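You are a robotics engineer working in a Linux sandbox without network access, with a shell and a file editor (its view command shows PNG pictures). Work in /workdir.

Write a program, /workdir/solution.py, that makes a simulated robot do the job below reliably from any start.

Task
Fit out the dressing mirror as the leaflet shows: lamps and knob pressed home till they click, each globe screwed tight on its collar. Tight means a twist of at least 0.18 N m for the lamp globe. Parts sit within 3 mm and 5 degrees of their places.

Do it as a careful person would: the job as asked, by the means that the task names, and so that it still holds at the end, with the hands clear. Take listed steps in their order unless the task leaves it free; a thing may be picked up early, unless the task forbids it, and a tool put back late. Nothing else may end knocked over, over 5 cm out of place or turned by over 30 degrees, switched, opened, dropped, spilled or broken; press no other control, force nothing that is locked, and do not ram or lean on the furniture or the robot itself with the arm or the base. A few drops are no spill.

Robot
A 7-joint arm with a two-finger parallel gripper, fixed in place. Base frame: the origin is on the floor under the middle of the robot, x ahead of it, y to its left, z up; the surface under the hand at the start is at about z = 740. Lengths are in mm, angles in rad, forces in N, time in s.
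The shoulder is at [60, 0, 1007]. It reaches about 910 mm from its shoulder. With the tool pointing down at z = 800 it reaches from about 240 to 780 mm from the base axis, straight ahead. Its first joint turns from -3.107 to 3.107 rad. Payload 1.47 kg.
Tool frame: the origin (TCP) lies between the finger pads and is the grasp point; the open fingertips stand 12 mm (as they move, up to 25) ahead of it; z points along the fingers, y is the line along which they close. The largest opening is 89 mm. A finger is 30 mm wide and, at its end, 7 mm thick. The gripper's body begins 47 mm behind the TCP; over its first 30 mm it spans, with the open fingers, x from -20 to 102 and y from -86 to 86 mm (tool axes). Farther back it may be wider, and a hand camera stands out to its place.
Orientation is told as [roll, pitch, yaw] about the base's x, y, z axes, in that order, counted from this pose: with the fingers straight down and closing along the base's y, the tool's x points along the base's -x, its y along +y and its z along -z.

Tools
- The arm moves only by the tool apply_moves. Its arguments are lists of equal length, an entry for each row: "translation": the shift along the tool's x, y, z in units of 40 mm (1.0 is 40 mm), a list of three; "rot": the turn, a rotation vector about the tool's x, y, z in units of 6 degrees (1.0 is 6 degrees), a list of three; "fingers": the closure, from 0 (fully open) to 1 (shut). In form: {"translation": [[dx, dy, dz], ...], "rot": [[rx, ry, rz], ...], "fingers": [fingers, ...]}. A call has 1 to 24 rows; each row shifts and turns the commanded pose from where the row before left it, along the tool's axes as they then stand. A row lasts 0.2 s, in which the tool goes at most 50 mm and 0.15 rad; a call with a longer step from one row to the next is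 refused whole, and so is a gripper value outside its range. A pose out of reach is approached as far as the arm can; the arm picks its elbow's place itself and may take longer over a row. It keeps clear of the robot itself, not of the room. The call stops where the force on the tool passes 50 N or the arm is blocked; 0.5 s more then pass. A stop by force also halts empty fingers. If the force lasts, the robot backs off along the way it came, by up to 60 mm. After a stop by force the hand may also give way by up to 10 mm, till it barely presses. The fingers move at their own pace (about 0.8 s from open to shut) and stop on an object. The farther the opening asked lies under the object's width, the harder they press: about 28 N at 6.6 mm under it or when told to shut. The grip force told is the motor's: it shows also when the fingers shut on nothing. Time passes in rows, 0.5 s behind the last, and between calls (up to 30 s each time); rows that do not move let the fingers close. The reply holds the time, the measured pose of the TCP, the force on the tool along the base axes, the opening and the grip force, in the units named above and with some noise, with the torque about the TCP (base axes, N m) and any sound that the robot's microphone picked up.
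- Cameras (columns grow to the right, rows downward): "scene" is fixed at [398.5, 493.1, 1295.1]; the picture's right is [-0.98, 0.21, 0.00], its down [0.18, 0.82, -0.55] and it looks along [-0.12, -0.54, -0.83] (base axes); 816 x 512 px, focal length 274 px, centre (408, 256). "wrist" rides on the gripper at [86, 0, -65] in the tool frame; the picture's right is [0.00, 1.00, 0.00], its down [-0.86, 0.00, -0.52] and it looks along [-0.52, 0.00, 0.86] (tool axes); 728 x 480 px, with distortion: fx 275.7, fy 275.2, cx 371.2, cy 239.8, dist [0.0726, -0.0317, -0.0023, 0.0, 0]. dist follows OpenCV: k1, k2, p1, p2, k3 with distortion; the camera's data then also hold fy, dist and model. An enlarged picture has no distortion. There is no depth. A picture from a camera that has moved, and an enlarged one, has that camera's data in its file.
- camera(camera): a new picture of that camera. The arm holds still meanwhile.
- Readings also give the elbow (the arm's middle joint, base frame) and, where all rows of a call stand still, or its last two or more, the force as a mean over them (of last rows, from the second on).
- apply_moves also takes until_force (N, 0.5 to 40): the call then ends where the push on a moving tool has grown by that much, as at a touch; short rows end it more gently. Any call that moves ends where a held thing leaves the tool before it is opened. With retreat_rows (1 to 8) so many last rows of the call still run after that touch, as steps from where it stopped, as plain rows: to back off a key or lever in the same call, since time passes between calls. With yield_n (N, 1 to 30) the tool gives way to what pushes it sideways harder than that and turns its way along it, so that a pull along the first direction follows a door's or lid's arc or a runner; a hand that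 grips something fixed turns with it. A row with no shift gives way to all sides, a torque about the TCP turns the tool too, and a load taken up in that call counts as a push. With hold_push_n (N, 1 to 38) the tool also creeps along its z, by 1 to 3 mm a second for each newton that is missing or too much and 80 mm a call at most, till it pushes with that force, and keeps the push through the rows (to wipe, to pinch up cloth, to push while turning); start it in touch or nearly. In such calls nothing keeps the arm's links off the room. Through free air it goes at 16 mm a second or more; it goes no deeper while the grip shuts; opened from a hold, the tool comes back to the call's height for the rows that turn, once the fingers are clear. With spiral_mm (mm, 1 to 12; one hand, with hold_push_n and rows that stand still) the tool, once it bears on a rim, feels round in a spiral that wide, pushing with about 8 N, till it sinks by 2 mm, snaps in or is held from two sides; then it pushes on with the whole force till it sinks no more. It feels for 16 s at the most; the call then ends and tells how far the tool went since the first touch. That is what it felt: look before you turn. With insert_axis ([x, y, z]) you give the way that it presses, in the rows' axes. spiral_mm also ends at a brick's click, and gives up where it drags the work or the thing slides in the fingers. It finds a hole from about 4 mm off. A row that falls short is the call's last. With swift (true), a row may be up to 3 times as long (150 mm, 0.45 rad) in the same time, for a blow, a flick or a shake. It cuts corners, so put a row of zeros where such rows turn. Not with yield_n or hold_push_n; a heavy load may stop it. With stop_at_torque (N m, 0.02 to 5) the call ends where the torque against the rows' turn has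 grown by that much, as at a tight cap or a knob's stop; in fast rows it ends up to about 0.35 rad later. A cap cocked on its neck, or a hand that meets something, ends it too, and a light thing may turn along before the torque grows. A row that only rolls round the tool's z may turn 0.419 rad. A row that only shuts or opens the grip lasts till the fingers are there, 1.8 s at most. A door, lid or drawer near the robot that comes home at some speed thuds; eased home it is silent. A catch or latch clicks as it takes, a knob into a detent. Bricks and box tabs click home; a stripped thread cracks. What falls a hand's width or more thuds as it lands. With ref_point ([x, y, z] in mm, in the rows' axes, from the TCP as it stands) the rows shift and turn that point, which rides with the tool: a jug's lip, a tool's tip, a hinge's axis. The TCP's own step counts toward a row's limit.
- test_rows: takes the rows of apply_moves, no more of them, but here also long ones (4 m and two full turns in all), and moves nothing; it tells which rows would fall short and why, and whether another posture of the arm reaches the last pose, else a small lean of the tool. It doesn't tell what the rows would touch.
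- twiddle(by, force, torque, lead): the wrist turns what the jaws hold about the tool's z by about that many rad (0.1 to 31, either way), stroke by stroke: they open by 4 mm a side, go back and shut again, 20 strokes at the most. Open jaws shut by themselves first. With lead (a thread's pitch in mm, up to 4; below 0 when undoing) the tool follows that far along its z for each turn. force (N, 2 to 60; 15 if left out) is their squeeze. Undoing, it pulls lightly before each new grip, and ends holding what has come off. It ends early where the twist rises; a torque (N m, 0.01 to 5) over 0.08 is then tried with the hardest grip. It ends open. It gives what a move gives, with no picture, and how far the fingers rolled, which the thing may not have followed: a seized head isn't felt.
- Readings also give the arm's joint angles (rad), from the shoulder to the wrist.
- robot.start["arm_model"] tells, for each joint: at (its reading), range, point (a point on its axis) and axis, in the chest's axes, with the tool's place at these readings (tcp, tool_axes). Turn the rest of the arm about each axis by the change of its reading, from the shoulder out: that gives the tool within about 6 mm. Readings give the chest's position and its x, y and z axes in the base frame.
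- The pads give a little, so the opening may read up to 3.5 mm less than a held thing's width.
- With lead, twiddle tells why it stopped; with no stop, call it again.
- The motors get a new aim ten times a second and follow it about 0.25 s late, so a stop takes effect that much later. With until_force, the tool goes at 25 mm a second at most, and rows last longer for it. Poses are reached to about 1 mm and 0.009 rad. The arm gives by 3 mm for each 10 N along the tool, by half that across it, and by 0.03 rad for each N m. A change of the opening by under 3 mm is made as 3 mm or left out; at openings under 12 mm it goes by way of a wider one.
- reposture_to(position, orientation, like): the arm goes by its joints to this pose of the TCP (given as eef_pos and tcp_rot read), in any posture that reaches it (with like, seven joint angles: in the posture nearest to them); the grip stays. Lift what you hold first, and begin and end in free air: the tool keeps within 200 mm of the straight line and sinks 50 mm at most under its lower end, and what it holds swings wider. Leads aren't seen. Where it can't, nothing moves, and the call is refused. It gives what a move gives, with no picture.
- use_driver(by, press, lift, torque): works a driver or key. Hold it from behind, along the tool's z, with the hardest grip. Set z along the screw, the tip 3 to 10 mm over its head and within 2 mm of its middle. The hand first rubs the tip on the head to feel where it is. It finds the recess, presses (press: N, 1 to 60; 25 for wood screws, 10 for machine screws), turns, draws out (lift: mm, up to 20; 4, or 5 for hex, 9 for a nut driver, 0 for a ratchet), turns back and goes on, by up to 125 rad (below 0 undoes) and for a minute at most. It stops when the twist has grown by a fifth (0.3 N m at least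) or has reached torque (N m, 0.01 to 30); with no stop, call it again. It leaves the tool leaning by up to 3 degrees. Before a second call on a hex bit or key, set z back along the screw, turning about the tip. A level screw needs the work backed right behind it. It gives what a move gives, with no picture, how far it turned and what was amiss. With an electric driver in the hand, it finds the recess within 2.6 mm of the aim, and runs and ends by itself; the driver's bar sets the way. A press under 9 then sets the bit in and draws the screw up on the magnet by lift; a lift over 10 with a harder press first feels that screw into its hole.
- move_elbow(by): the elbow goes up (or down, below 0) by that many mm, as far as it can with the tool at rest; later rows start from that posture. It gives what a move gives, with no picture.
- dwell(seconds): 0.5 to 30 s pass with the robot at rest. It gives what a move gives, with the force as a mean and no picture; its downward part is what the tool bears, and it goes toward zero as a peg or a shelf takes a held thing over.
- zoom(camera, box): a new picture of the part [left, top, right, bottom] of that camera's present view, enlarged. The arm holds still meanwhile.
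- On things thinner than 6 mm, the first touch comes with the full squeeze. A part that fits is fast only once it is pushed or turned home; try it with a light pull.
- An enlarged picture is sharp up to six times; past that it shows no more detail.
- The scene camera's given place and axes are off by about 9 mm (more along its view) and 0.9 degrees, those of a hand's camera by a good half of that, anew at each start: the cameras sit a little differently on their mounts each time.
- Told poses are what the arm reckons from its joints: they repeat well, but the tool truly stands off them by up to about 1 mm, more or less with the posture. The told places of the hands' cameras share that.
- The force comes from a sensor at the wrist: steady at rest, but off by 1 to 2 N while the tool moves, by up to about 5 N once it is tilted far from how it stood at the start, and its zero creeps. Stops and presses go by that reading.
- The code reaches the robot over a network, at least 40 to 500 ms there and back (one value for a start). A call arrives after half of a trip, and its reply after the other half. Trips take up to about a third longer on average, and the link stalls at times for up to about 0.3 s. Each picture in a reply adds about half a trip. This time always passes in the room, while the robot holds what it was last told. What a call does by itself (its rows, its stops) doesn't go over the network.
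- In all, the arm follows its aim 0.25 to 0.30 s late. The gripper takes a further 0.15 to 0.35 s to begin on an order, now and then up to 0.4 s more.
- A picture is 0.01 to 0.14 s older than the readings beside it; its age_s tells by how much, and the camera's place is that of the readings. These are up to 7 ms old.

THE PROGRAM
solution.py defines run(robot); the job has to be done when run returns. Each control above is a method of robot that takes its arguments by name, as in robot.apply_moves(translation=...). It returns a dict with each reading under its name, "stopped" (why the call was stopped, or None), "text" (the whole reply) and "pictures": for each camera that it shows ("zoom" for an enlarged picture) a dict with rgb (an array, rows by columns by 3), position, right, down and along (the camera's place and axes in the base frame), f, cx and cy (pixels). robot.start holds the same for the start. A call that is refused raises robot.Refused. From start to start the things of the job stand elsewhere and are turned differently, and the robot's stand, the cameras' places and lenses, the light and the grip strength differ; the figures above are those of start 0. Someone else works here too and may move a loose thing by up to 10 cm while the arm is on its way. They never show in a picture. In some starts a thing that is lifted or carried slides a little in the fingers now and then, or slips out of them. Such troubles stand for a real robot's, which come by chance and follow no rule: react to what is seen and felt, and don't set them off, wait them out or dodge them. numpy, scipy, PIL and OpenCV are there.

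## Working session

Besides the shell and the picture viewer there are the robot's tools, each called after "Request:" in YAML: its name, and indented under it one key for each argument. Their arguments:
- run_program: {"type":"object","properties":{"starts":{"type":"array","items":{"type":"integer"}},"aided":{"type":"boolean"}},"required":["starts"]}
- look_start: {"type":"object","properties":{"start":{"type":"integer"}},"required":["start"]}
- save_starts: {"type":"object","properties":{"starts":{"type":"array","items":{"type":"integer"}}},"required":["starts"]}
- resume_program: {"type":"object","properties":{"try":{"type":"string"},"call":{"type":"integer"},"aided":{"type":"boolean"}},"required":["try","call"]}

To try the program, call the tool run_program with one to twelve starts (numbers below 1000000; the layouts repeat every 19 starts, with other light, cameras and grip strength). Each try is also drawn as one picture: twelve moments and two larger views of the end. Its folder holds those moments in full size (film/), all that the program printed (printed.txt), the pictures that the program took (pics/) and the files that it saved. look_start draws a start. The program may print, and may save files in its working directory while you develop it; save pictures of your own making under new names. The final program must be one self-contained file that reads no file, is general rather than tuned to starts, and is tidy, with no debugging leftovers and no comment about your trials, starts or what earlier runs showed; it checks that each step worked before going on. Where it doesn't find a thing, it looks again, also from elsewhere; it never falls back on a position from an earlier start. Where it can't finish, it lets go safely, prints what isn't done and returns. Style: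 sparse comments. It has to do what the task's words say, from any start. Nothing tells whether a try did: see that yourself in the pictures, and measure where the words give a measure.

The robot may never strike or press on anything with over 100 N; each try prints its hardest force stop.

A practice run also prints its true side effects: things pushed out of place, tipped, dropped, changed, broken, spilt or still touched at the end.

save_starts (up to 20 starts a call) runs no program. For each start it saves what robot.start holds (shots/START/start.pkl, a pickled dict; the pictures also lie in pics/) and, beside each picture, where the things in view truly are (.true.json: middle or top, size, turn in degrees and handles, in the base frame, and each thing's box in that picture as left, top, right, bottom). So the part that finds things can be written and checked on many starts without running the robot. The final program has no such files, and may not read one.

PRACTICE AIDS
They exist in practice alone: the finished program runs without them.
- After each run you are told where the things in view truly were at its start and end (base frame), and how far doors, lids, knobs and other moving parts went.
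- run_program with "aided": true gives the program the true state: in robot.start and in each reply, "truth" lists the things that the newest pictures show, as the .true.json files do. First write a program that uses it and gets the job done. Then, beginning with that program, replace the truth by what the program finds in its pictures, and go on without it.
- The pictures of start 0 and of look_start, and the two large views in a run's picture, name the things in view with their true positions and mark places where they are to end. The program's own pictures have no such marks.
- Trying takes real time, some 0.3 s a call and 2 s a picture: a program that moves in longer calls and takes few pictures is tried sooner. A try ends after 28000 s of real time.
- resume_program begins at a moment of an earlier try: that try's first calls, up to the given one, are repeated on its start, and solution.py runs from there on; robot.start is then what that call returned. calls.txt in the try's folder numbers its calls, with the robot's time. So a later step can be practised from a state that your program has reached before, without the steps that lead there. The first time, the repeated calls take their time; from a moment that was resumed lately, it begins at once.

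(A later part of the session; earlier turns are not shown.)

Request:
run_program:
  starts: [207,208,209,210,211,212,213,214,215,216,217,218]

```text
start 207: the program ran to its end; ended at 1688 s after 662 calls; force stops 0; side effects: none; picture: runs/055_start207/film.png
truly, at the start (base frame, mm): mirror frame middle [397.0, 411.0, 763.0], turned -44.0 degrees; lamp collar middle [223.0, 520.0, 752.0], turned -47.0 degrees; lamp collar middle [88.0, 632.0, 752.0], turned 131.0 degrees; lamp collar middle [289.0, 569.0, 750.0], turned -135.0 degrees; lamp collar middle [128.0, 575.0, 752.0], turned 44.0 degrees; lamp collar middle [79.0, 530.0, 752.0], turned 45.0 degrees; lamp collar middle [126.0, 450.0, 750.0], turned 86.0 degrees; warm lamp capsule middle [294.0, 737.0, 748.0], turned 151.0 degrees; lamp globe middle [497.0, 130.0, 773.0], turned 64.0 degrees; daylight lamp capsule middle [312.0, 669.0, 748.0], turned 4.0 degrees; lamp globe middle [645.0, -30.0, 764.0], turned -23.0 degrees; warm lamp capsule middle [237.0, 751.0, 748.0], turned -155.0 degrees; lamp globe middle [524.0, 209.0, 773.0], turned -49.0 degrees; warm lamp capsule middle [127.0, 688.0, 756.0], turned -84.0 degrees; lamp globe middle [637.0, 94.0, 773.0], turned 141.0 degrees; daylight lamp capsule middle [238.0, 638.0, 756.0], turned -114.0 degrees
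truly, at the end (base frame, mm): mirror frame middle [396.0, 410.0, 763.0], turned -44.0 degrees; lamp collar middle [534.0, 387.0, 772.0], turned 179.0 degrees; lamp collar middle [422.0, 272.0, 772.0], turned -109.0 degrees; lamp collar middle [313.0, 491.0, 772.0], turned 45.0 degrees; lamp collar middle [257.0, 433.0, 772.0], turned -155.0 degrees; lamp collar middle [369.0, 548.0, 772.0], turned -39.0 degrees; lamp collar middle [478.0, 330.0, 772.0], turned -174.0 degrees; warm lamp capsule middle [369.0, 548.0, 793.0], turned 118.0 degrees; lamp globe middle [258.0, 433.0, 801.0], turned -140.0 degrees; daylight lamp capsule middle [313.0, 490.0, 793.0], turned -87.0 degrees; lamp globe middle [313.0, 490.0, 801.0], turned 60.0 degrees; warm lamp capsule middle [258.0, 433.0, 793.0], turned -33.0 degrees; lamp globe middle [423.0, 273.0, 801.0], turned -78.0 degrees; warm lamp capsule middle [423.0, 273.0, 793.0], turned 93.0 degrees; lamp globe middle [534.0, 387.0, 801.0], turned 107.0 degrees; daylight lamp capsule middle [478.0, 330.0, 793.0], turned 169.0 degrees
Trying again: the daylight does not show under the hand
Trying again: the daylight is not where it was
The mirror is fitted out.

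start 208: the program ran to its end; ended at 1685 s after 583 calls; force stops 0; side effects: none; picture: runs/055_start208/film.png
truly, at the start (base frame, mm): mirror frame middle [411.0, 385.0, 763.0], turned -139.0 degrees; lamp collar middle [116.0, 613.0, 752.0], turned 101.0 degrees; lamp collar middle [160.0, 523.0, 752.0], turned -153.0 degrees; lamp collar middle [233.0, 499.0, 752.0], turned -45.0 degrees; lamp collar middle [47.0, 523.0, 749.0], turned 58.0 degrees; lamp collar middle [99.0, 468.0, 748.0], turned 29.0 degrees; lamp collar middle [159.0, 422.0, 750.0], turned 120.0 degrees; warm lamp capsule middle [198.0, 714.0, 753.0], turned 105.0 degrees; lamp globe middle [489.0, 85.0, 765.0], turned -133.0 degrees; daylight lamp capsule middle [316.0, 661.0, 748.0], turned 113.0 degrees; lamp globe middle [552.0, 23.0, 773.0], turned -59.0 degrees; warm lamp capsule middle [347.0, 581.0, 756.0], turned -111.0 degrees; lamp globe middle [618.0, 163.0, 773.0], turned -143.0 degrees; lamp globe middle [657.0, 67.0, 773.0], turned -11.0 degrees; daylight lamp capsule middle [195.0, 607.0, 756.0], turned -113.0 degrees; lamp globe middle [621.0, 251.0, 773.0], turned -102.0 degrees
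truly, at the end (base frame, mm): mirror frame middle [410.0, 385.0, 763.0], turned -140.0 degrees; lamp collar middle [549.0, 398.0, 772.0], turned -148.0 degrees; lamp collar middle [374.0, 250.0, 772.0], turned -162.0 degrees; lamp collar middle [322.0, 310.0, 772.0], turned -98.0 degrees; lamp collar middle [446.0, 520.0, 772.0], turned -77.0 degrees; lamp collar middle [271.0, 370.0, 772.0], turned 102.0 degrees; lamp collar middle [497.0, 460.0, 772.0], turned 146.0 degrees; warm lamp capsule middle [446.0, 520.0, 793.0], turned 160.0 degrees; lamp globe middle [271.0, 371.0, 801.0], turned 111.0 degrees; daylight lamp capsule middle [498.0, 459.0, 793.0], turned 79.0 degrees; lamp globe middle [323.0, 310.0, 801.0], turned 70.0 degrees; lamp globe middle [549.0, 398.0, 801.0], turned -36.0 degrees; warm lamp capsule middle [549.0, 398.0, 793.0], turned -64.0 degrees; lamp globe middle [374.0, 249.0, 801.0], turned 159.0 degrees; daylight lamp capsule middle [323.0, 310.0, 793.0], turned -147.0 degrees; lamp globe middle [446.0, 520.0, 801.0], turned -74.0 degrees
The mirror is fitted out.

start 209: the program ran to its end; ended at 1818 s after 640 calls; force stops 0; side effects: none; picture: runs/055_start209/film.png
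truly, at the start (base frame, mm): mirror frame middle [575.0, 165.0, 763.0], turned -90.0 degrees; lamp collar middle [531.0, 562.0, 750.0], turned 56.0 degrees; lamp collar middle [515.0, 455.0, 752.0], turned -90.0 degrees; lamp collar middle [493.0, 379.0, 752.0], turned -168.0 degrees; lamp collar middle [447.0, 523.0, 752.0], turned -90.0 degrees; lamp collar middle [447.0, 455.0, 752.0], turned -90.0 degrees; lamp collar middle [402.0, 393.0, 749.0], turned -53.0 degrees; warm lamp capsule middle [713.0, 407.0, 748.0], turned 31.0 degrees; lamp globe middle [406.0, -33.0, 773.0], turned 178.0 degrees; daylight lamp capsule middle [691.0, 338.0, 748.0], turned -69.0 degrees; lamp globe middle [472.0, -307.0, 764.0], turned 75.0 degrees; warm lamp capsule middle [694.0, 405.0, 748.0], turned -148.0 degrees; lamp globe middle [505.0, -59.0, 773.0], turned -88.0 degrees; warm lamp capsule middle [419.0, 338.0, 748.0], turned 69.0 degrees; lamp globe middle [510.0, -183.0, 773.0], turned -88.0 degrees; daylight lamp capsule middle [540.0, 507.0, 756.0], turned 172.0 degrees
truly, at the end (base frame, mm): mirror frame middle [575.0, 166.0, 763.0], turned -90.0 degrees; lamp collar middle [575.0, 281.0, 772.0], turned 138.0 degrees; lamp collar middle [495.0, 52.0, 772.0], turned -10.0 degrees; lamp collar middle [575.0, 50.0, 772.0], turned 20.0 degrees; lamp collar middle [655.0, 281.0, 772.0], turned -175.0 degrees; lamp collar middle [654.0, 51.0, 772.0], turned 2.0 degrees; lamp collar middle [496.0, 281.0, 772.0], turned -67.0 degrees; warm lamp capsule middle [495.0, 281.0, 793.0], turned 93.0 degrees; lamp globe middle [574.0, 51.0, 801.0], turned -127.0 degrees; daylight lamp capsule middle [575.0, 281.0, 793.0], turned 87.0 degrees; lamp globe middle [575.0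, 281.0, 801.0], turned -30.0 degrees; warm lamp capsule middle [654.0, 51.0, 793.0], turned 55.0 degrees; lamp globe middle [494.0, 51.0, 801.0], turned -150.0 degrees; warm lamp capsule middle [494.0, 51.0, 793.0], turned 94.0 degrees; lamp globe middle [495.0, 281.0, 801.0], turned 157.0 degrees; daylight lamp capsule middle [574.0, 51.0, 793.0], turned -63.0 degrees
The mirror is fitted out.

start 210: the program ran to its end; ended at 1633 s after 605 calls; force stops 0; side effects: none; picture: runs/055_start210/film.png
truly, at the start (base frame, mm): mirror frame middle [598.0, 63.0, 763.0], turned -83.0 degrees; lamp collar middle [532.0, 434.0, 752.0], turned 128.0 degrees; lamp collar middle [515.0, 355.0, 752.0], turned -90.0 degrees; lamp collar middle [515.0, 287.0, 752.0], turned -90.0 degrees; lamp collar middle [416.0, 448.0, 750.0], turned 41.0 degrees; lamp collar middle [426.0, 378.0, 752.0], turned -54.0 degrees; lamp collar middle [447.0, 287.0, 752.0], turned -90.0 degrees; warm lamp capsule middle [722.0, 353.0, 748.0], turned 154.0 degrees; lamp globe middle [433.0, -159.0, 773.0], turned 14.0 degrees; daylight lamp capsule middle [665.0, 411.0, 756.0], turned 103.0 degrees; lamp globe middle [445.0, -237.0, 773.0], turned -170.0 degrees; warm lamp capsule middle [685.0, 355.0, 748.0], turned -59.0 degrees; lamp globe middle [552.0, -208.0, 773.0], turned -179.0 degrees; warm lamp capsule middle [597.0, 336.0, 756.0], turned 107.0 degrees; lamp globe middle [555.0, -416.0, 765.0], turned -95.0 degrees; daylight lamp capsule middle [667.0, 468.0, 748.0], turned -44.0 degrees
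truly, at the end (base frame, mm): mirror frame middle [597.0, 64.0, 763.0], turned -83.0 degrees; lamp collar middle [612.0, -50.0, 772.0], turned -108.0 degrees; lamp collar middle [583.0, 178.0, 772.0], turned 153.0 degrees; lamp collar middle [503.0, 168.0, 772.0], turned -109.0 degrees; lamp collar middle [533.0, -60.0, 772.0], turned 12.0 degrees; lamp collar middle [662.0, 189.0, 772.0], turned 13.0 degrees; lamp collar middle [691.0, -39.0, 772.0], turned -82.0 degrees; warm lamp capsule middle [503.0, 168.0, 793.0], turned 119.0 degrees; lamp globe middle [612.0, -50.0, 801.0], turned 14.0 degrees; daylight lamp capsule middle [612.0, -50.0, 793.0], turned 168.0 degrees; lamp globe middle [691.0, -40.0, 801.0], turned -95.0 degrees; warm lamp capsule middle [691.0, -40.0, 793.0], turned 114.0 degrees; lamp globe middle [503.0, 168.0, 801.0], turned -89.0 degrees; warm lamp capsule middle [662.0, 189.0, 793.0], turned 132.0 degrees; lamp globe middle [582.0, 178.0, 801.0], turned -125.0 degrees; daylight lamp capsule middle [582.0, 178.0, 793.0], turned 76.0 degrees
The mirror is fitted out.

start 211: the program ran to its end; ended at 1529 s after 595 calls; force stops 0; side effects: none; picture: runs/055_start211/film.png
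truly, at the start (base frame, mm): mirror frame middle [422.0, 414.0, 763.0], turned -120.0 degrees; lamp collar middle [109.0, 639.0, 752.0], turned -56.0 degrees; lamp collar middle [175.0, 559.0, 752.0], turned -169.0 degrees; lamp collar middle [308.0, 617.0, 752.0], turned 156.0 degrees; lamp collar middle [43.0, 624.0, 749.0], turned -145.0 degrees; lamp collar middle [113.0, 523.0, 748.0], turned 139.0 degrees; lamp collar middle [247.0, 578.0, 752.0], turned -56.0 degrees; warm lamp capsule middle [296.0, 760.0, 748.0], turned 98.0 degrees; lamp globe middle [500.0, 175.0, 773.0], turned -40.0 degrees; daylight lamp capsule middle [389.0, 645.0, 748.0], turned -39.0 degrees; lamp globe middle [681.0, 255.0, 773.0], turned 16.0 degrees; warm lamp capsule middle [314.0, 676.0, 756.0], turned -64.0 degrees; lamp globe middle [568.0, 267.0, 773.0], turned -45.0 degrees; warm lamp capsule middle [231.0, 688.0, 756.0], turned -140.0 degrees; lamp globe middle [655.0, 179.0, 773.0], turned -45.0 degrees; daylight lamp capsule middle [130.0, 685.0, 756.0], turned -105.0 degrees
truly, at the end (base frame, mm): mirror frame middle [421.0, 414.0, 763.0], turned -121.0 degrees; lamp collar middle [363.0, 315.0, 772.0], turned -170.0 degrees; lamp collar middle [548.0, 473.0, 772.0], turned 174.0 degrees; lamp collar middle [480.0, 513.0, 772.0], turned -114.0 degrees; lamp collar middle [294.0, 356.0, 772.0], turned -121.0 degrees; lamp collar middle [411.0, 553.0, 772.0], turned -24.0 degrees; lamp collar middle [432.0, 274.0, 772.0], turned 8.0 degrees; lamp globe middle [294.0, 355.0, 801.0], turned 2.0 degrees; daylight lamp capsule middle [480.0, 513.0, 793.0], turned -109.0 degrees; lamp globe middle [432.0, 274.0, 801.0], turned -180.0 degrees; warm lamp capsule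 middle [549.0, 472.0, 793.0], turned -133.0 degrees; lamp globe middle [411.0, 553.0, 801.0], turned -14.0 degrees; warm lamp capsule middle [411.0, 553.0, 793.0], turned 154.0 degrees; lamp globe middle [549.0, 472.0, 801.0], turned 46.0 degrees; daylight lamp capsule middle [363.0, 315.0, 793.0], turned -79.0 degrees; lamp globe middle [363.0, 315.0, 801.0], turned 32.0 degrees
The mirror is fitted out.

start 212: the program ran to its end; ended at 1574 s after 634 calls; force stops 0; side effects: none; picture: runs/055_start212/film.png
truly, at the start (base frame, mm): mirror frame middle [605.0, 126.0, 763.0], turned -2.0 degrees; lamp collar middle [545.0, 493.0, 752.0], turned 23.0 degrees; lamp collar middle [565.0, 405.0, 752.0], turned -90.0 degrees; lamp collar middle [565.0, 337.0, 752.0], turned -90.0 degrees; lamp collar middle [465.0, 514.0, 749.0], turned -32.0 degrees; lamp collar middle [473.0, 421.0, 752.0], turned 116.0 degrees; lamp collar middle [497.0, 337.0, 752.0], turned -90.0 degrees; warm lamp capsule middle [731.0, 466.0, 748.0], turned 42.0 degrees; lamp globe middle [466.0, -76.0, 773.0], turned -165.0 degrees; daylight lamp capsule middle [743.0, 374.0, 748.0], turned 177.0 degrees; lamp globe middle [504.0, -385.0, 762.0], turned 30.0 degrees; warm lamp capsule middle [701.0, 533.0, 748.0], turned 94.0 degrees; lamp globe middle [553.0, -69.0, 773.0], turned 27.0 degrees; warm lamp capsule middle [652.0, 255.0, 748.0], turned 95.0 degrees; lamp globe middle [561.0, -223.0, 773.0], turned -89.0 degrees; daylight lamp capsule middle [653.0, 372.0, 756.0], turned 88.0 degrees
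truly, at the end (base frame, mm): mirror frame middle [605.0, 126.0, 763.0], turned -2.0 degrees; lamp collar middle [722.0, 202.0, 772.0], turned 156.0 degrees; lamp collar middle [488.0, 49.0, 772.0], turned -117.0 degrees; lamp collar middle [490.0, 129.0, 772.0], turned -23.0 degrees; lamp collar middle [718.0, 43.0, 772.0], turned -144.0 degrees; lamp collar middle [720.0, 123.0, 772.0], turned 95.0 degrees; lamp collar middle [492.0, 209.0, 772.0], turned -77.0 degrees; warm lamp capsule middle [492.0, 209.0, 793.0], turned 141.0 degrees; lamp globe middle [490.0, 129.0, 801.0], turned -77.0 degrees; daylight lamp capsule middle [490.0, 129.0, 793.0], turned 123.0 degrees; lamp globe middle [720.0, 123.0, 801.0], turned 58.0 degrees; warm lamp capsule middle [722.0, 203.0, 793.0], turned -139.0 degrees; lamp globe middle [718.0, 43.0, 801.0], turned -55.0 degrees; warm lamp capsule middle [488.0, 49.0, 793.0], turned 131.0 degrees; lamp globe middle [722.0, 203.0, 801.0], turned -51.0 degrees; daylight lamp capsule middle [720.0, 123.0, 793.0], turned 124.0 degrees
Trying again: the collar does not show under the hand
The mirror is fitted out.

start 213: the program ran to its end; ended at 1497 s after 584 calls; force stops 0; side effects: none; picture: runs/055_start213/film.png
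truly, at the start (base frame, mm): mirror frame middle [393.0, 420.0, 763.0], turned -47.0 degrees; lamp collar middle [87.0, 643.0, 752.0], turned 170.0 degrees; lamp collar middle [148.0, 580.0, 752.0], turned -45.0 degrees; lamp collar middle [197.0, 532.0, 752.0], turned -45.0 degrees; lamp collar middle [35.0, 559.0, 752.0], turned 178.0 degrees; lamp collar middle [69.0, 496.0, 748.0], turned -115.0 degrees; lamp collar middle [143.0, 426.0, 749.0], turned -5.0 degrees; warm lamp capsule middle [205.0, 770.0, 748.0], turned 69.0 degrees; lamp globe middle [444.0, 151.0, 773.0], turned 160.0 degrees; daylight lamp capsule middle [230.0, 799.0, 748.0], turned 176.0 degrees; lamp globe middle [723.0, -6.0, 763.0], turned 44.0 degrees; warm lamp capsule middle [287.0, 699.0, 748.0], turned -65.0 degrees; lamp globe middle [515.0, 240.0, 773.0], turned 63.0 degrees; warm lamp capsule middle [281.0, 594.0, 756.0], turned 50.0 degrees; lamp globe middle [631.0, 204.0, 773.0], turned 104.0 degrees; daylight lamp capsule middle [258.0, 553.0, 756.0], turned 122.0 degrees
truly, at the end (base frame, mm): mirror frame middle [392.0, 419.0, 763.0], turned -47.0 degrees; lamp collar middle [313.0, 504.0, 772.0], turned -48.0 degrees; lamp collar middle [372.0, 557.0, 772.0], turned -81.0 degrees; lamp collar middle [529.0, 390.0, 772.0], turned -77.0 degrees; lamp collar middle [470.0, 334.0, 772.0], turned -8.0 degrees; lamp collar middle [256.0, 449.0, 772.0], turned -57.0 degrees; lamp collar middle [412.0, 280.0, 772.0], turned -40.0 degrees; warm lamp capsule middle [412.0, 280.0, 793.0], turned 153.0 degrees; lamp globe middle [471.0, 335.0, 801.0], turned 161.0 degrees; daylight lamp capsule middle [314.0, 503.0, 793.0], turned 124.0 degrees; lamp globe middle [314.0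, 503.0, 801.0], turned 109.0 degrees; warm lamp capsule middle [529.0, 389.0, 793.0], turned 169.0 degrees; lamp globe middle [255.0, 449.0, 801.0], turned 0.0 degrees; warm lamp capsule middle [255.0, 449.0, 793.0], turned 135.0 degrees; lamp globe middle [412.0, 280.0, 801.0], turned 147.0 degrees; daylight lamp capsule middle [471.0, 335.0, 793.0], turned -49.0 degrees
The mirror is fitted out.

start 214: the program ran to its end; ended at 1640 s after 592 calls; force stops 0; side effects: none; picture: runs/055_start214/film.png
truly, at the start (base frame, mm): mirror frame middle [553.0, 62.0, 763.0], turned -90.0 degrees; lamp collar middle [478.0, 450.0, 752.0], turned -137.0 degrees; lamp collar middle [531.0, 256.0, 752.0], turned -53.0 degrees; lamp collar middle [465.0, 287.0, 752.0], turned -90.0 degrees; lamp collar middle [389.0, 441.0, 752.0], turned 158.0 degrees; lamp collar middle [397.0, 355.0, 752.0], turned -90.0 degrees; lamp collar middle [350.0, 296.0, 749.0], turned -157.0 degrees; warm lamp capsule middle [612.0, 447.0, 756.0], turned 174.0 degrees; lamp globe middle [405.0, -136.0, 773.0], turned 110.0 degrees; daylight lamp capsule middle [675.0, 426.0, 748.0], turned 1.0 degrees; lamp globe middle [369.0, -283.0, 773.0], turned -106.0 degrees; warm lamp capsule middle [680.0, 257.0, 748.0], turned -36.0 degrees; lamp globe middle [490.0, -163.0, 773.0], turned -90.0 degrees; warm lamp capsule middle [349.0, 393.0, 751.0], turned 132.0 degrees; lamp globe middle [481.0, -454.0, 763.0], turned 12.0 degrees; daylight lamp capsule middle [530.0, 420.0, 768.0], turned -90.0 degrees
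truly, at the end (base frame, mm): mirror frame middle [552.0, 62.0, 763.0], turned -90.0 degrees; lamp collar middle [633.0, 175.0, 772.0], turned 12.0 degrees; lamp collar middle [553.0, 177.0, 772.0], turned 21.0 degrees; lamp collar middle [552.0, -53.0, 772.0], turned -95.0 degrees; lamp collar middle [473.0, 177.0, 772.0], turned 107.0 degrees; lamp collar middle [632.0, -53.0, 772.0], turned -90.0 degrees; lamp collar middle [472.0, -54.0, 772.0], turned -126.0 degrees; warm lamp capsule middle [632.0, -54.0, 793.0], turned 147.0 degrees; lamp globe middle [633.0, 176.0, 801.0], turned -159.0 degrees; daylight lamp capsule middle [553.0, 177.0, 793.0], turned 96.0 degrees; lamp globe middle [632.0, -54.0, 801.0], turned -49.0 degrees; warm lamp capsule middle [473.0, 177.0, 793.0], turned 60.0 degrees; lamp globe middle [473.0, 177.0, 801.0], turned 45.0 degrees; warm lamp capsule middle [472.0, -53.0, 793.0], turned 117.0 degrees; lamp globe middle [552.0, -53.0, 801.0], turned 93.0 degrees; daylight lamp capsule middle [552.0, -53.0, 793.0], turned 148.0 degrees
Trying again: the warm does not show under the hand
The mirror is fitted out.

start 215: the program ran to its end; ended at 1555 s after 645 calls; force stops 0; side effects: none; picture: runs/055_start215/film.png
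truly, at the start (base frame, mm): mirror frame middle [445.0, 389.0, 763.0], turned -43.0 degrees; lamp collar middle [194.0, 555.0, 752.0], turned -16.0 degrees; lamp collar middle [148.0, 508.0, 752.0], turned 21.0 degrees; lamp collar middle [264.0, 493.0, 752.0], turned 122.0 degrees; lamp collar middle [91.0, 534.0, 752.0], turned -41.0 degrees; lamp collar middle [156.0, 676.0, 749.0], turned 22.0 degrees; lamp collar middle [222.0, 434.0, 752.0], turned 46.0 degrees; warm lamp capsule middle [263.0, 696.0, 748.0], turned 50.0 degrees; lamp globe middle [486.0, 96.0, 773.0], turned 92.0 degrees; daylight lamp capsule middle [301.0, 730.0, 748.0], turned -57.0 degrees; lamp globe middle [569.0, 20.0, 773.0], turned -118.0 degrees; warm lamp capsule middle [388.0, 624.0, 748.0], turned 93.0 degrees; lamp globe middle [560.0, 175.0, 773.0], turned -35.0 degrees; warm lamp capsule middle [244.0, 603.0, 756.0], turned -124.0 degrees; lamp globe middle [773.0, 45.0, 764.0], turned -136.0 degrees; daylight lamp capsule middle [197.0, 721.0, 751.0], turned 90.0 degrees
truly, at the end (base frame, mm): mirror frame middle [445.0, 388.0, 763.0], turned -43.0 degrees; lamp collar middle [360.0, 466.0, 772.0], turned -66.0 degrees; lamp collar middle [306.0, 407.0, 772.0], turned 6.0 degrees; lamp collar middle [414.0, 525.0, 772.0], turned -18.0 degrees; lamp collar middle [475.0, 251.0, 772.0], turned 148.0 degrees; lamp collar middle [529.0, 310.0, 772.0], turned 49.0 degrees; lamp collar middle [584.0, 370.0, 772.0], turned 73.0 degrees; warm lamp capsule middle [414.0, 525.0, 793.0], turned 92.0 degrees; lamp globe middle [529.0, 310.0, 801.0], turned 148.0 degrees; daylight lamp capsule middle [360.0, 466.0, 793.0], turned 167.0 degrees; lamp globe middle [414.0,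 525.0, 801.0], turned -150.0 degrees; warm lamp capsule middle [306.0, 407.0, 793.0], turned 89.0 degrees; lamp globe middle [306.0, 407.0, 801.0], turned 20.0 degrees; warm lamp capsule middle [583.0, 369.0, 793.0], turned 81.0 degrees; lamp globe middle [360.0, 466.0, 801.0], turned 77.0 degrees; daylight lamp capsule middle [529.0, 310.0, 793.0], turned -167.0 degrees
Trying again: the fingers missed the collar
The mirror is fitted out.

start 216: the program ran to its end; ended at 1550 s after 642 calls; force stops 0; side effects: none; picture: runs/055_start216/film.png
truly, at the start (base frame, mm): mirror frame middle [431.0, 453.0, 763.0], turned -45.0 degrees; lamp collar middle [131.0, 677.0, 752.0], turned -53.0 degrees; lamp collar middle [204.0, 791.0, 748.0], turned 142.0 degrees; lamp collar middle [258.0, 552.0, 750.0], turned 38.0 degrees; lamp collar middle [77.0, 637.0, 752.0], turned -53.0 degrees; lamp collar middle [77.0, 570.0, 750.0], turned 128.0 degrees; lamp collar middle [198.0, 533.0, 752.0], turned 135.0 degrees; warm lamp capsule middle [327.0, 635.0, 756.0], turned 152.0 degrees; lamp globe middle [477.0, 224.0, 773.0], turned 50.0 degrees; daylight lamp capsule middle [334.0, 745.0, 748.0], turned 69.0 degrees; lamp globe middle [648.0, -20.0, 764.0], turned 137.0 degrees; warm lamp capsule middle [310.0, 730.0, 748.0], turned 7.0 degrees; lamp globe middle [574.0, 254.0, 773.0], turned -53.0 degrees; warm lamp capsule middle [157.0, 730.0, 756.0], turned -84.0 degrees; lamp globe middle [686.0, 140.0, 773.0], turned -65.0 degrees; daylight lamp capsule middle [244.0, 662.0, 756.0], turned -169.0 degrees
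truly, at the end (base frame, mm): mirror frame middle [431.0, 452.0, 763.0], turned -45.0 degrees; lamp collar middle [293.0, 477.0, 772.0], turned 63.0 degrees; lamp collar middle [349.0, 533.0, 772.0], turned -160.0 degrees; lamp collar middle [512.0, 371.0, 772.0], turned -129.0 degrees; lamp collar middle [456.0, 314.0, 772.0], turned 64.0 degrees; lamp collar middle [406.0, 591.0, 772.0], turned 39.0 degrees; lamp collar middle [569.0, 427.0, 772.0], turned -132.0 degrees; warm lamp capsule middle [293.0, 477.0, 793.0], turned 168.0 degrees; lamp globe middle [455.0, 314.0, 801.0], turned 94.0 degrees; daylight lamp capsule middle [350.0, 534.0, 793.0], turned -178.0 degrees; lamp globe middle [350.0, 534.0, 801.0], turned -24.0 degrees; warm lamp capsule middle [455.0, 314.0, 793.0], turned 146.0 degrees; lamp globe middle [569.0, 427.0, 801.0], turned 52.0 degrees; warm lamp capsule middle [406.0, 590.0, 793.0], turned 157.0 degrees; lamp globe middle [512.0, 371.0, 801.0], turned -72.0 degrees; daylight lamp capsule middle [512.0, 371.0, 793.0], turned 102.0 degrees
The mirror is fitted out.

start 217: the program ran to its end; ended at 1719 s after 622 calls; force stops 0; side effects: none; picture: runs/055_start217/film.png
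truly, at the start (base frame, mm): mirror frame middle [464.0, 401.0, 763.0], turned -44.0 degrees; lamp collar middle [148.0, 634.0, 752.0], turned 17.0 degrees; lamp collar middle [219.0, 580.0, 752.0], turned -45.0 degrees; lamp collar middle [267.0, 532.0, 752.0], turned -45.0 degrees; lamp collar middle [59.0, 582.0, 744.0], turned -25.0 degrees; lamp collar middle [133.0, 505.0, 749.0], turned 0.0 degrees; lamp collar middle [223.0, 434.0, 749.0], turned -102.0 degrees; warm lamp capsule middle [410.0, 596.0, 748.0], turned 10.0 degrees; lamp globe middle [555.0, 127.0, 773.0], turned 174.0 degrees; daylight lamp capsule middle [350.0, 697.0, 748.0], turned 34.0 degrees; lamp globe middle [597.0, 46.0, 773.0], turned 130.0 degrees; warm lamp capsule middle [255.0, 775.0, 748.0], turned 41.0 degrees; lamp globe middle [594.0, 210.0, 773.0], turned -45.0 degrees; warm lamp capsule middle [180.0, 537.0, 756.0], turned 138.0 degrees; lamp globe middle [787.0, 40.0, 764.0], turned 168.0 degrees; daylight lamp capsule middle [270.0, 647.0, 756.0], turned 69.0 degrees
truly, at the end (base frame, mm): mirror frame middle [464.0, 401.0, 763.0], turned -44.0 degrees; lamp collar middle [602.0, 378.0, 772.0], turned -128.0 degrees; lamp collar middle [546.0, 321.0, 772.0], turned 167.0 degrees; lamp collar middle [438.0, 539.0, 772.0], turned 151.0 degrees; lamp collar middle [381.0, 481.0, 772.0], turned 150.0 degrees; lamp collar middle [326.0, 424.0, 772.0], turned 61.0 degrees; lamp collar middle [489.0, 263.0, 772.0], turned -128.0 degrees; warm lamp capsule middle [437.0, 539.0, 793.0], turned 69.0 degrees; lamp globe middle [602.0, 378.0, 801.0], turned -161.0 degrees; daylight lamp capsule middle [546.0, 320.0, 793.0], turned -60.0 degrees; lamp globe middle [546.0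, 320.0, 801.0], turned 96.0 degrees; warm lamp capsule middle [602.0, 378.0, 793.0], turned -171.0 degrees; lamp globe middle [325.0, 424.0, 801.0], turned 35.0 degrees; warm lamp capsule middle [490.0, 263.0, 793.0], turned 138.0 degrees; lamp globe middle [381.0, 481.0, 801.0], turned -1.0 degrees; daylight lamp capsule middle [381.0, 481.0, 793.0], turned 164.0 degrees
The mirror is fitted out.

start 218: the program ran to its end; ended at 1442 s after 553 calls; force stops 0; side effects: none; picture: runs/055_start218/film.png
truly, at the start (base frame, mm): mirror frame middle [382.0, 409.0, 763.0], turned 43.0 degrees; lamp collar middle [97.0, 685.0, 749.0], turned -94.0 degrees; lamp collar middle [148.0, 580.0, 752.0], turned -45.0 degrees; lamp collar middle [197.0, 532.0, 752.0], turned -45.0 degrees; lamp collar middle [33.0, 608.0, 752.0], turned 38.0 degrees; lamp collar middle [64.0, 516.0, 750.0], turned 169.0 degrees; lamp collar middle [140.0, 429.0, 749.0], turned 150.0 degrees; warm lamp capsule middle [257.0, 746.0, 748.0], turned -2.0 degrees; lamp globe middle [447.0, 175.0, 773.0], turned 162.0 degrees; daylight lamp capsule middle [210.0, 765.0, 748.0], turned 144.0 degrees; lamp globe middle [519.0, 49.0, 773.0], turned -64.0 degrees; warm lamp capsule middle [316.0, 652.0, 748.0], turned -42.0 degrees; lamp globe middle [532.0, 214.0, 773.0], turned -58.0 degrees; warm lamp capsule middle [86.0, 574.0, 756.0], turned -28.0 degrees; lamp globe middle [597.0, 108.0, 773.0], turned -58.0 degrees; daylight lamp capsule middle [240.0, 608.0, 756.0], turned -62.0 degrees
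truly, at the end (base frame, mm): mirror frame middle [381.0, 409.0, 763.0], turned 43.0 degrees; lamp collar middle [410.0, 546.0, 772.0], turned 105.0 degrees; lamp collar middle [520.0, 429.0, 772.0], turned 31.0 degrees; lamp collar middle [352.0, 272.0, 772.0], turned -86.0 degrees; lamp collar middle [242.0, 388.0, 772.0], turned -70.0 degrees; lamp collar middle [466.0, 488.0, 772.0], turned -8.0 degrees; lamp collar middle [298.0, 330.0, 772.0], turned -12.0 degrees; warm lamp capsule middle [243.0, 388.0, 793.0], turned 38.0 degrees; lamp globe middle [465.0, 487.0, 801.0], turned -119.0 degrees; daylight lamp capsule middle [465.0, 487.0, 793.0], turned -146.0 degrees; lamp globe middle [297.0, 330.0, 801.0], turned -15.0 degrees; warm lamp capsule middle [352.0, 272.0, 793.0], turned 79.0 degrees; lamp globe middle [410.0, 546.0, 801.0], turned 167.0 degrees; warm lamp capsule middle [520.0, 429.0, 793.0], turned 152.0 degrees; lamp globe middle [243.0, 388.0, 801.0], turned 121.0 degrees; daylight lamp capsule middle [297.0, 330.0, 793.0], turned 149.0 degrees
Trying again: the fingers missed the collar
The mirror is fitted out.
```

```bash
cd /workdir && cmp solution.py my/final_v2.py && cmp solution.py runs/055_start207/solution.py; ls runs/055_start207 runs/055_start207/film; ls runs/055_start207/pics | tail -6; python3 -c "
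from PIL import Image; import glob
for f in sorted(glob.glob('runs/055_start207/film/*.png'))[-3:]+['runs/055_start207/film.png']: print(f,Image.open(f).size)"; tail -12 runs/055_start207/calls.txt | tr '\n' ';'
```

```text
runs/055_start207:
calls.txt
film
film.png
pics
printed.txt
solution.py

runs/055_start207/film:
00_0s.png
01_33s.png
02_110s.png
03_167s.png
04_241s.png
05_337s.png
06_470s.png
07_645s.png
08_894s.png
09_1098s.png
10_1428s.png
11_1688s.png
689_zoom.json
689_zoom.png
696_zoom.json
696_zoom.png
703_zoom.json
703_zoom.png
runs/055_start207/film/09_1098s.png (640, 400)
runs/055_start207/film/10_1428s.png (640, 400)
runs/055_start207/film/11_1688s.png (640, 400)
runs/055_start207/film.png (1280, 1000)
651 1673.9 s reposture_to;652 1674.9 s apply_moves;653 1676.2 s apply_moves;654 1677.2 s apply_moves;655 1678.5 s apply_moves;656 1679.7 s apply_moves;657 1681.0 s apply_moves;658 1682.3 s apply_moves;659 1683.5 s apply_moves;660 1685.6 s apply_moves;661 1686.7 s apply_moves;662 1687.8 s apply_moves;
```

View /workdir/runs/055_start207/film.png

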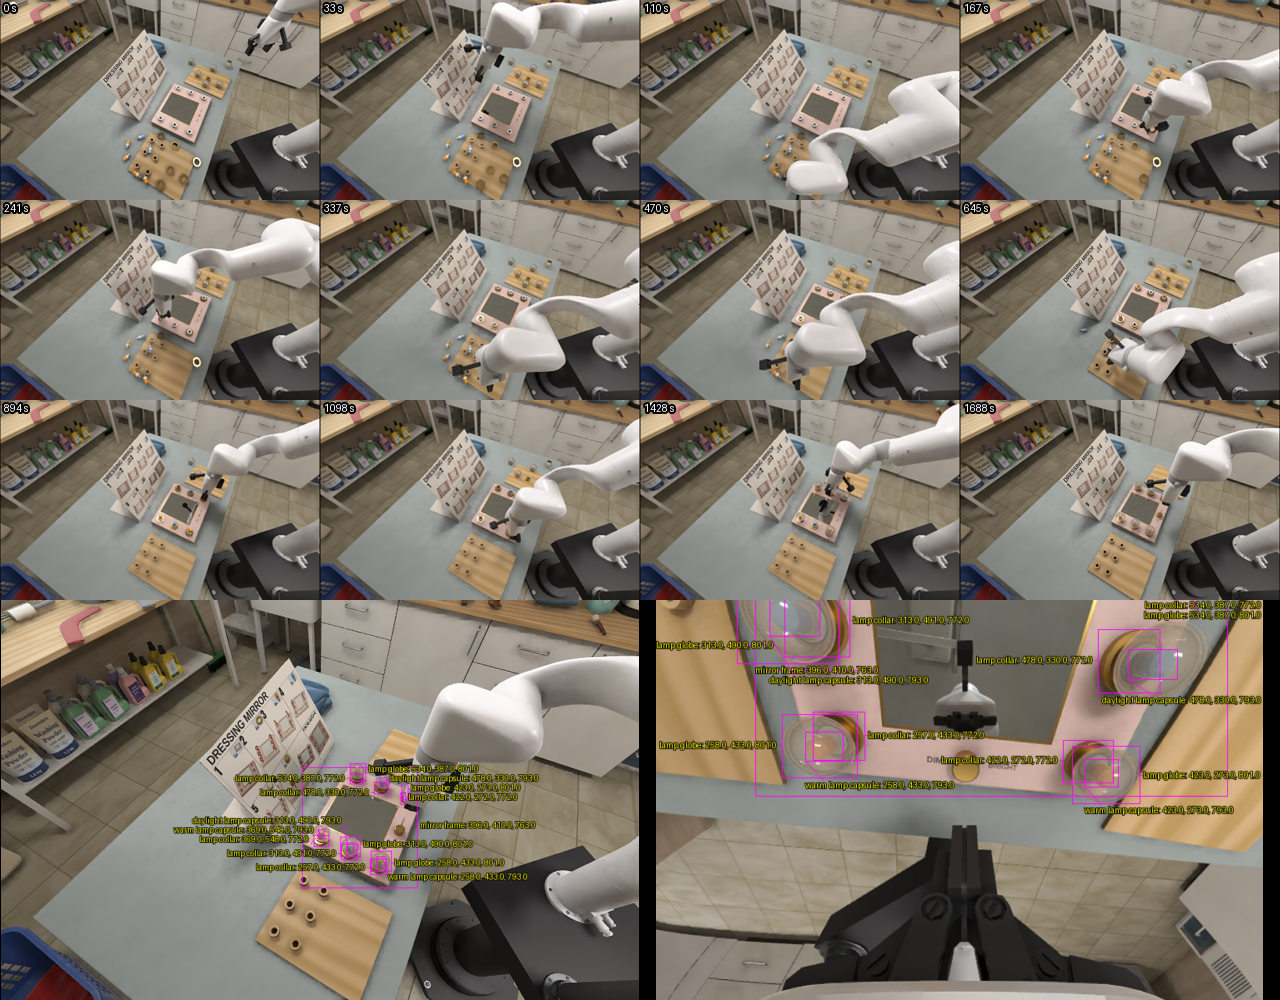

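```bash
cd /workdir && python3 - <<'E'
import cv2,numpy as np
W=[];S=[]
for s in range(207,219):
    im=cv2.imread(f'runs/055_start{s}/film.png')
    a=cv2.resize(im[600:880,655:1265],(610,280)); cv2.putText(a,str(s),(4,270),0,0.8,(0,0,255),2); W.append(a)
    b=cv2.imread(sorted(__import__('glob').glob(f'runs/055_start{s}/film/11_*'))[0]); b=cv2.resize(b[40:400,110:560],(450,360)); cv2.putText(b,str(s),(4,24),0,0.8,(0,0,255),2); S.append(b)
cv2.imwrite('my/o.png',np.vstack([np.hstack(W[i:i+3]) for i in range(0,12,3)]))
cv2.imwrite('my/o2.png',np.vstack([np.hstack(S[i:i+4]) for i in range(0,12,4)]))
E
```

```text
(no output)
```

View /workdir/my/o.png

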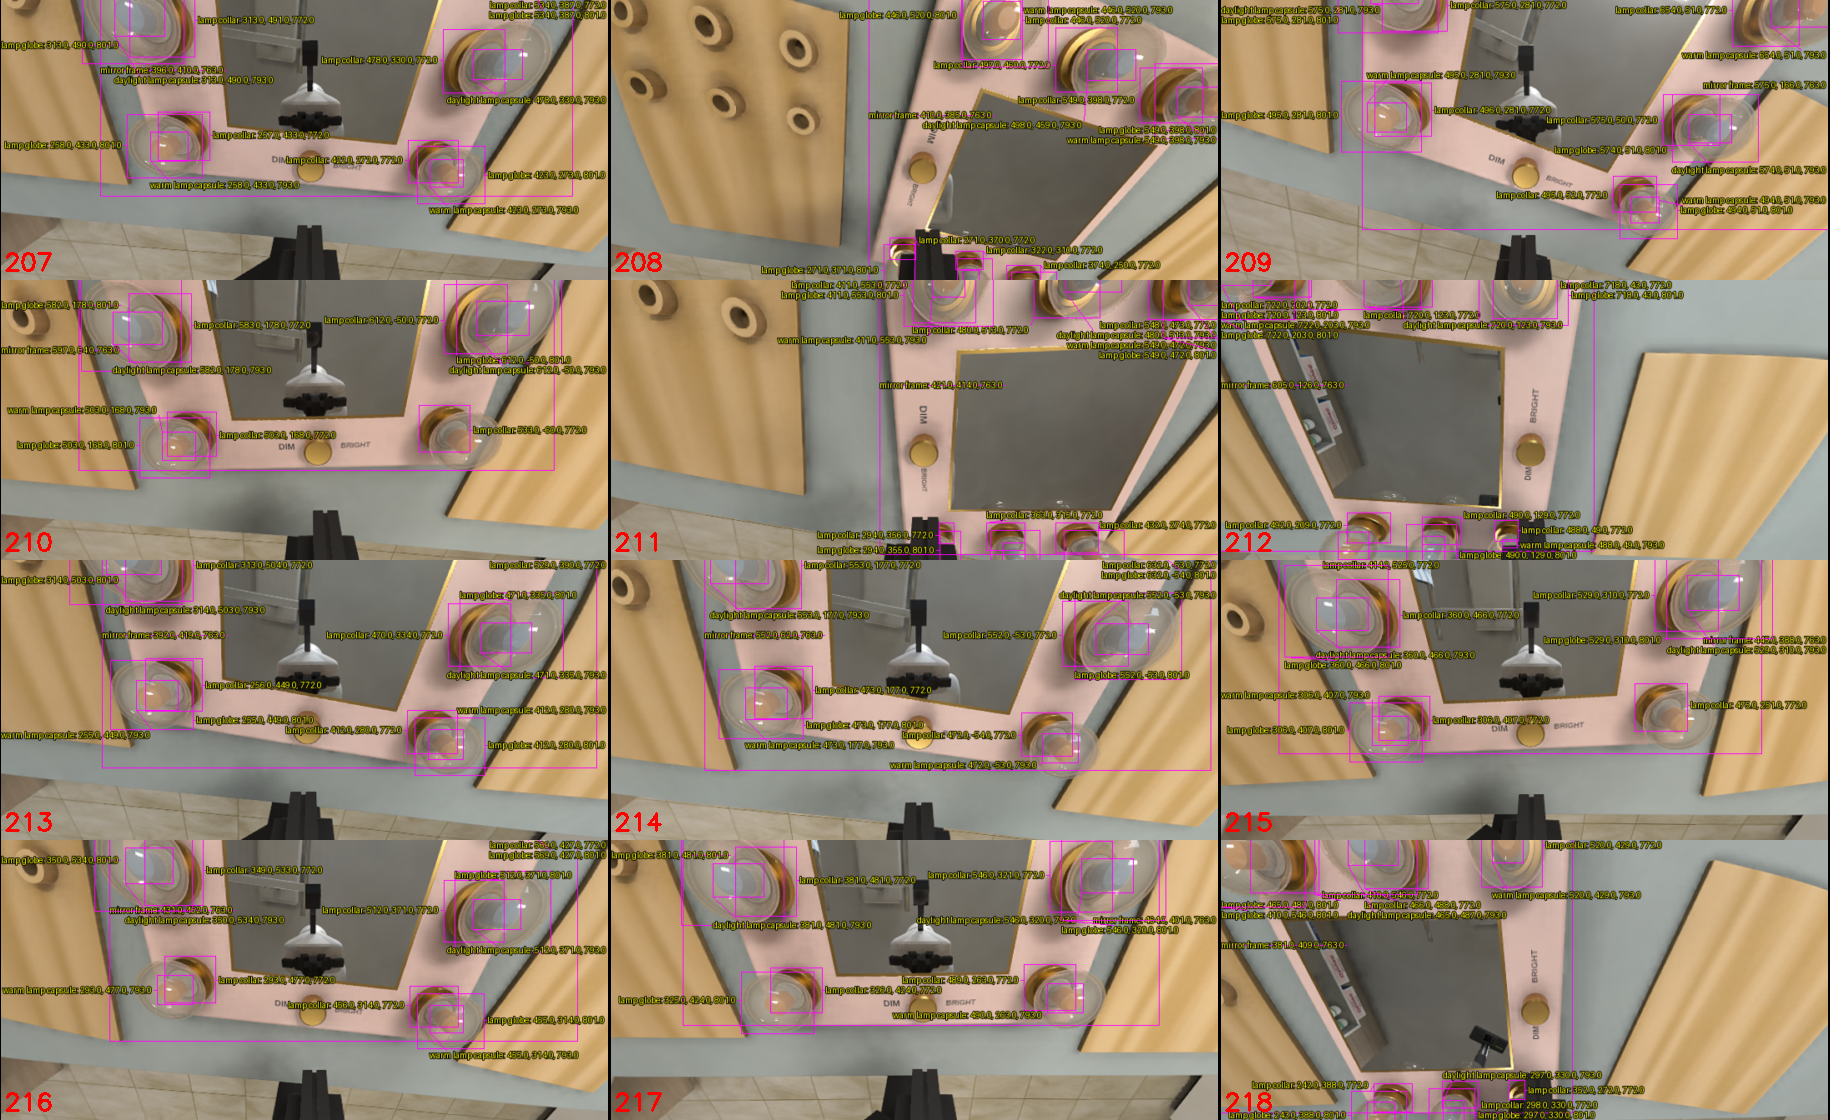

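View /workdir/my/o2.png

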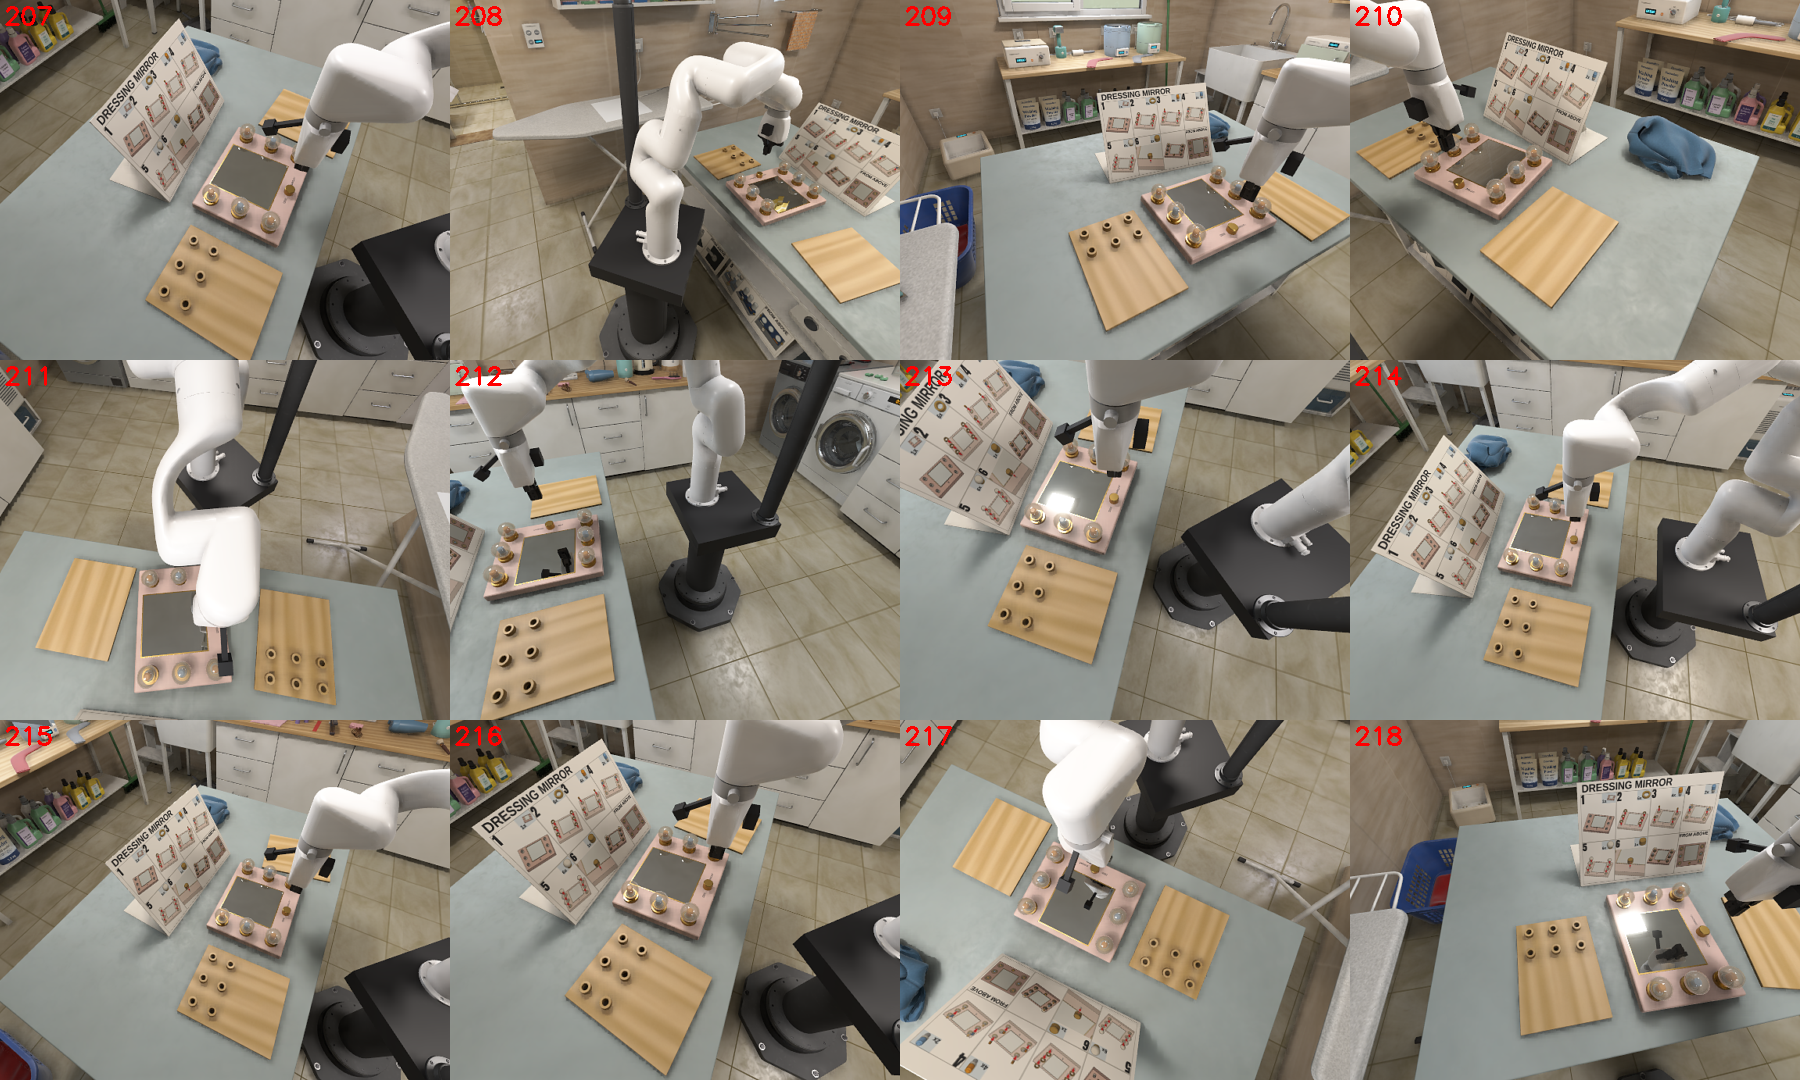

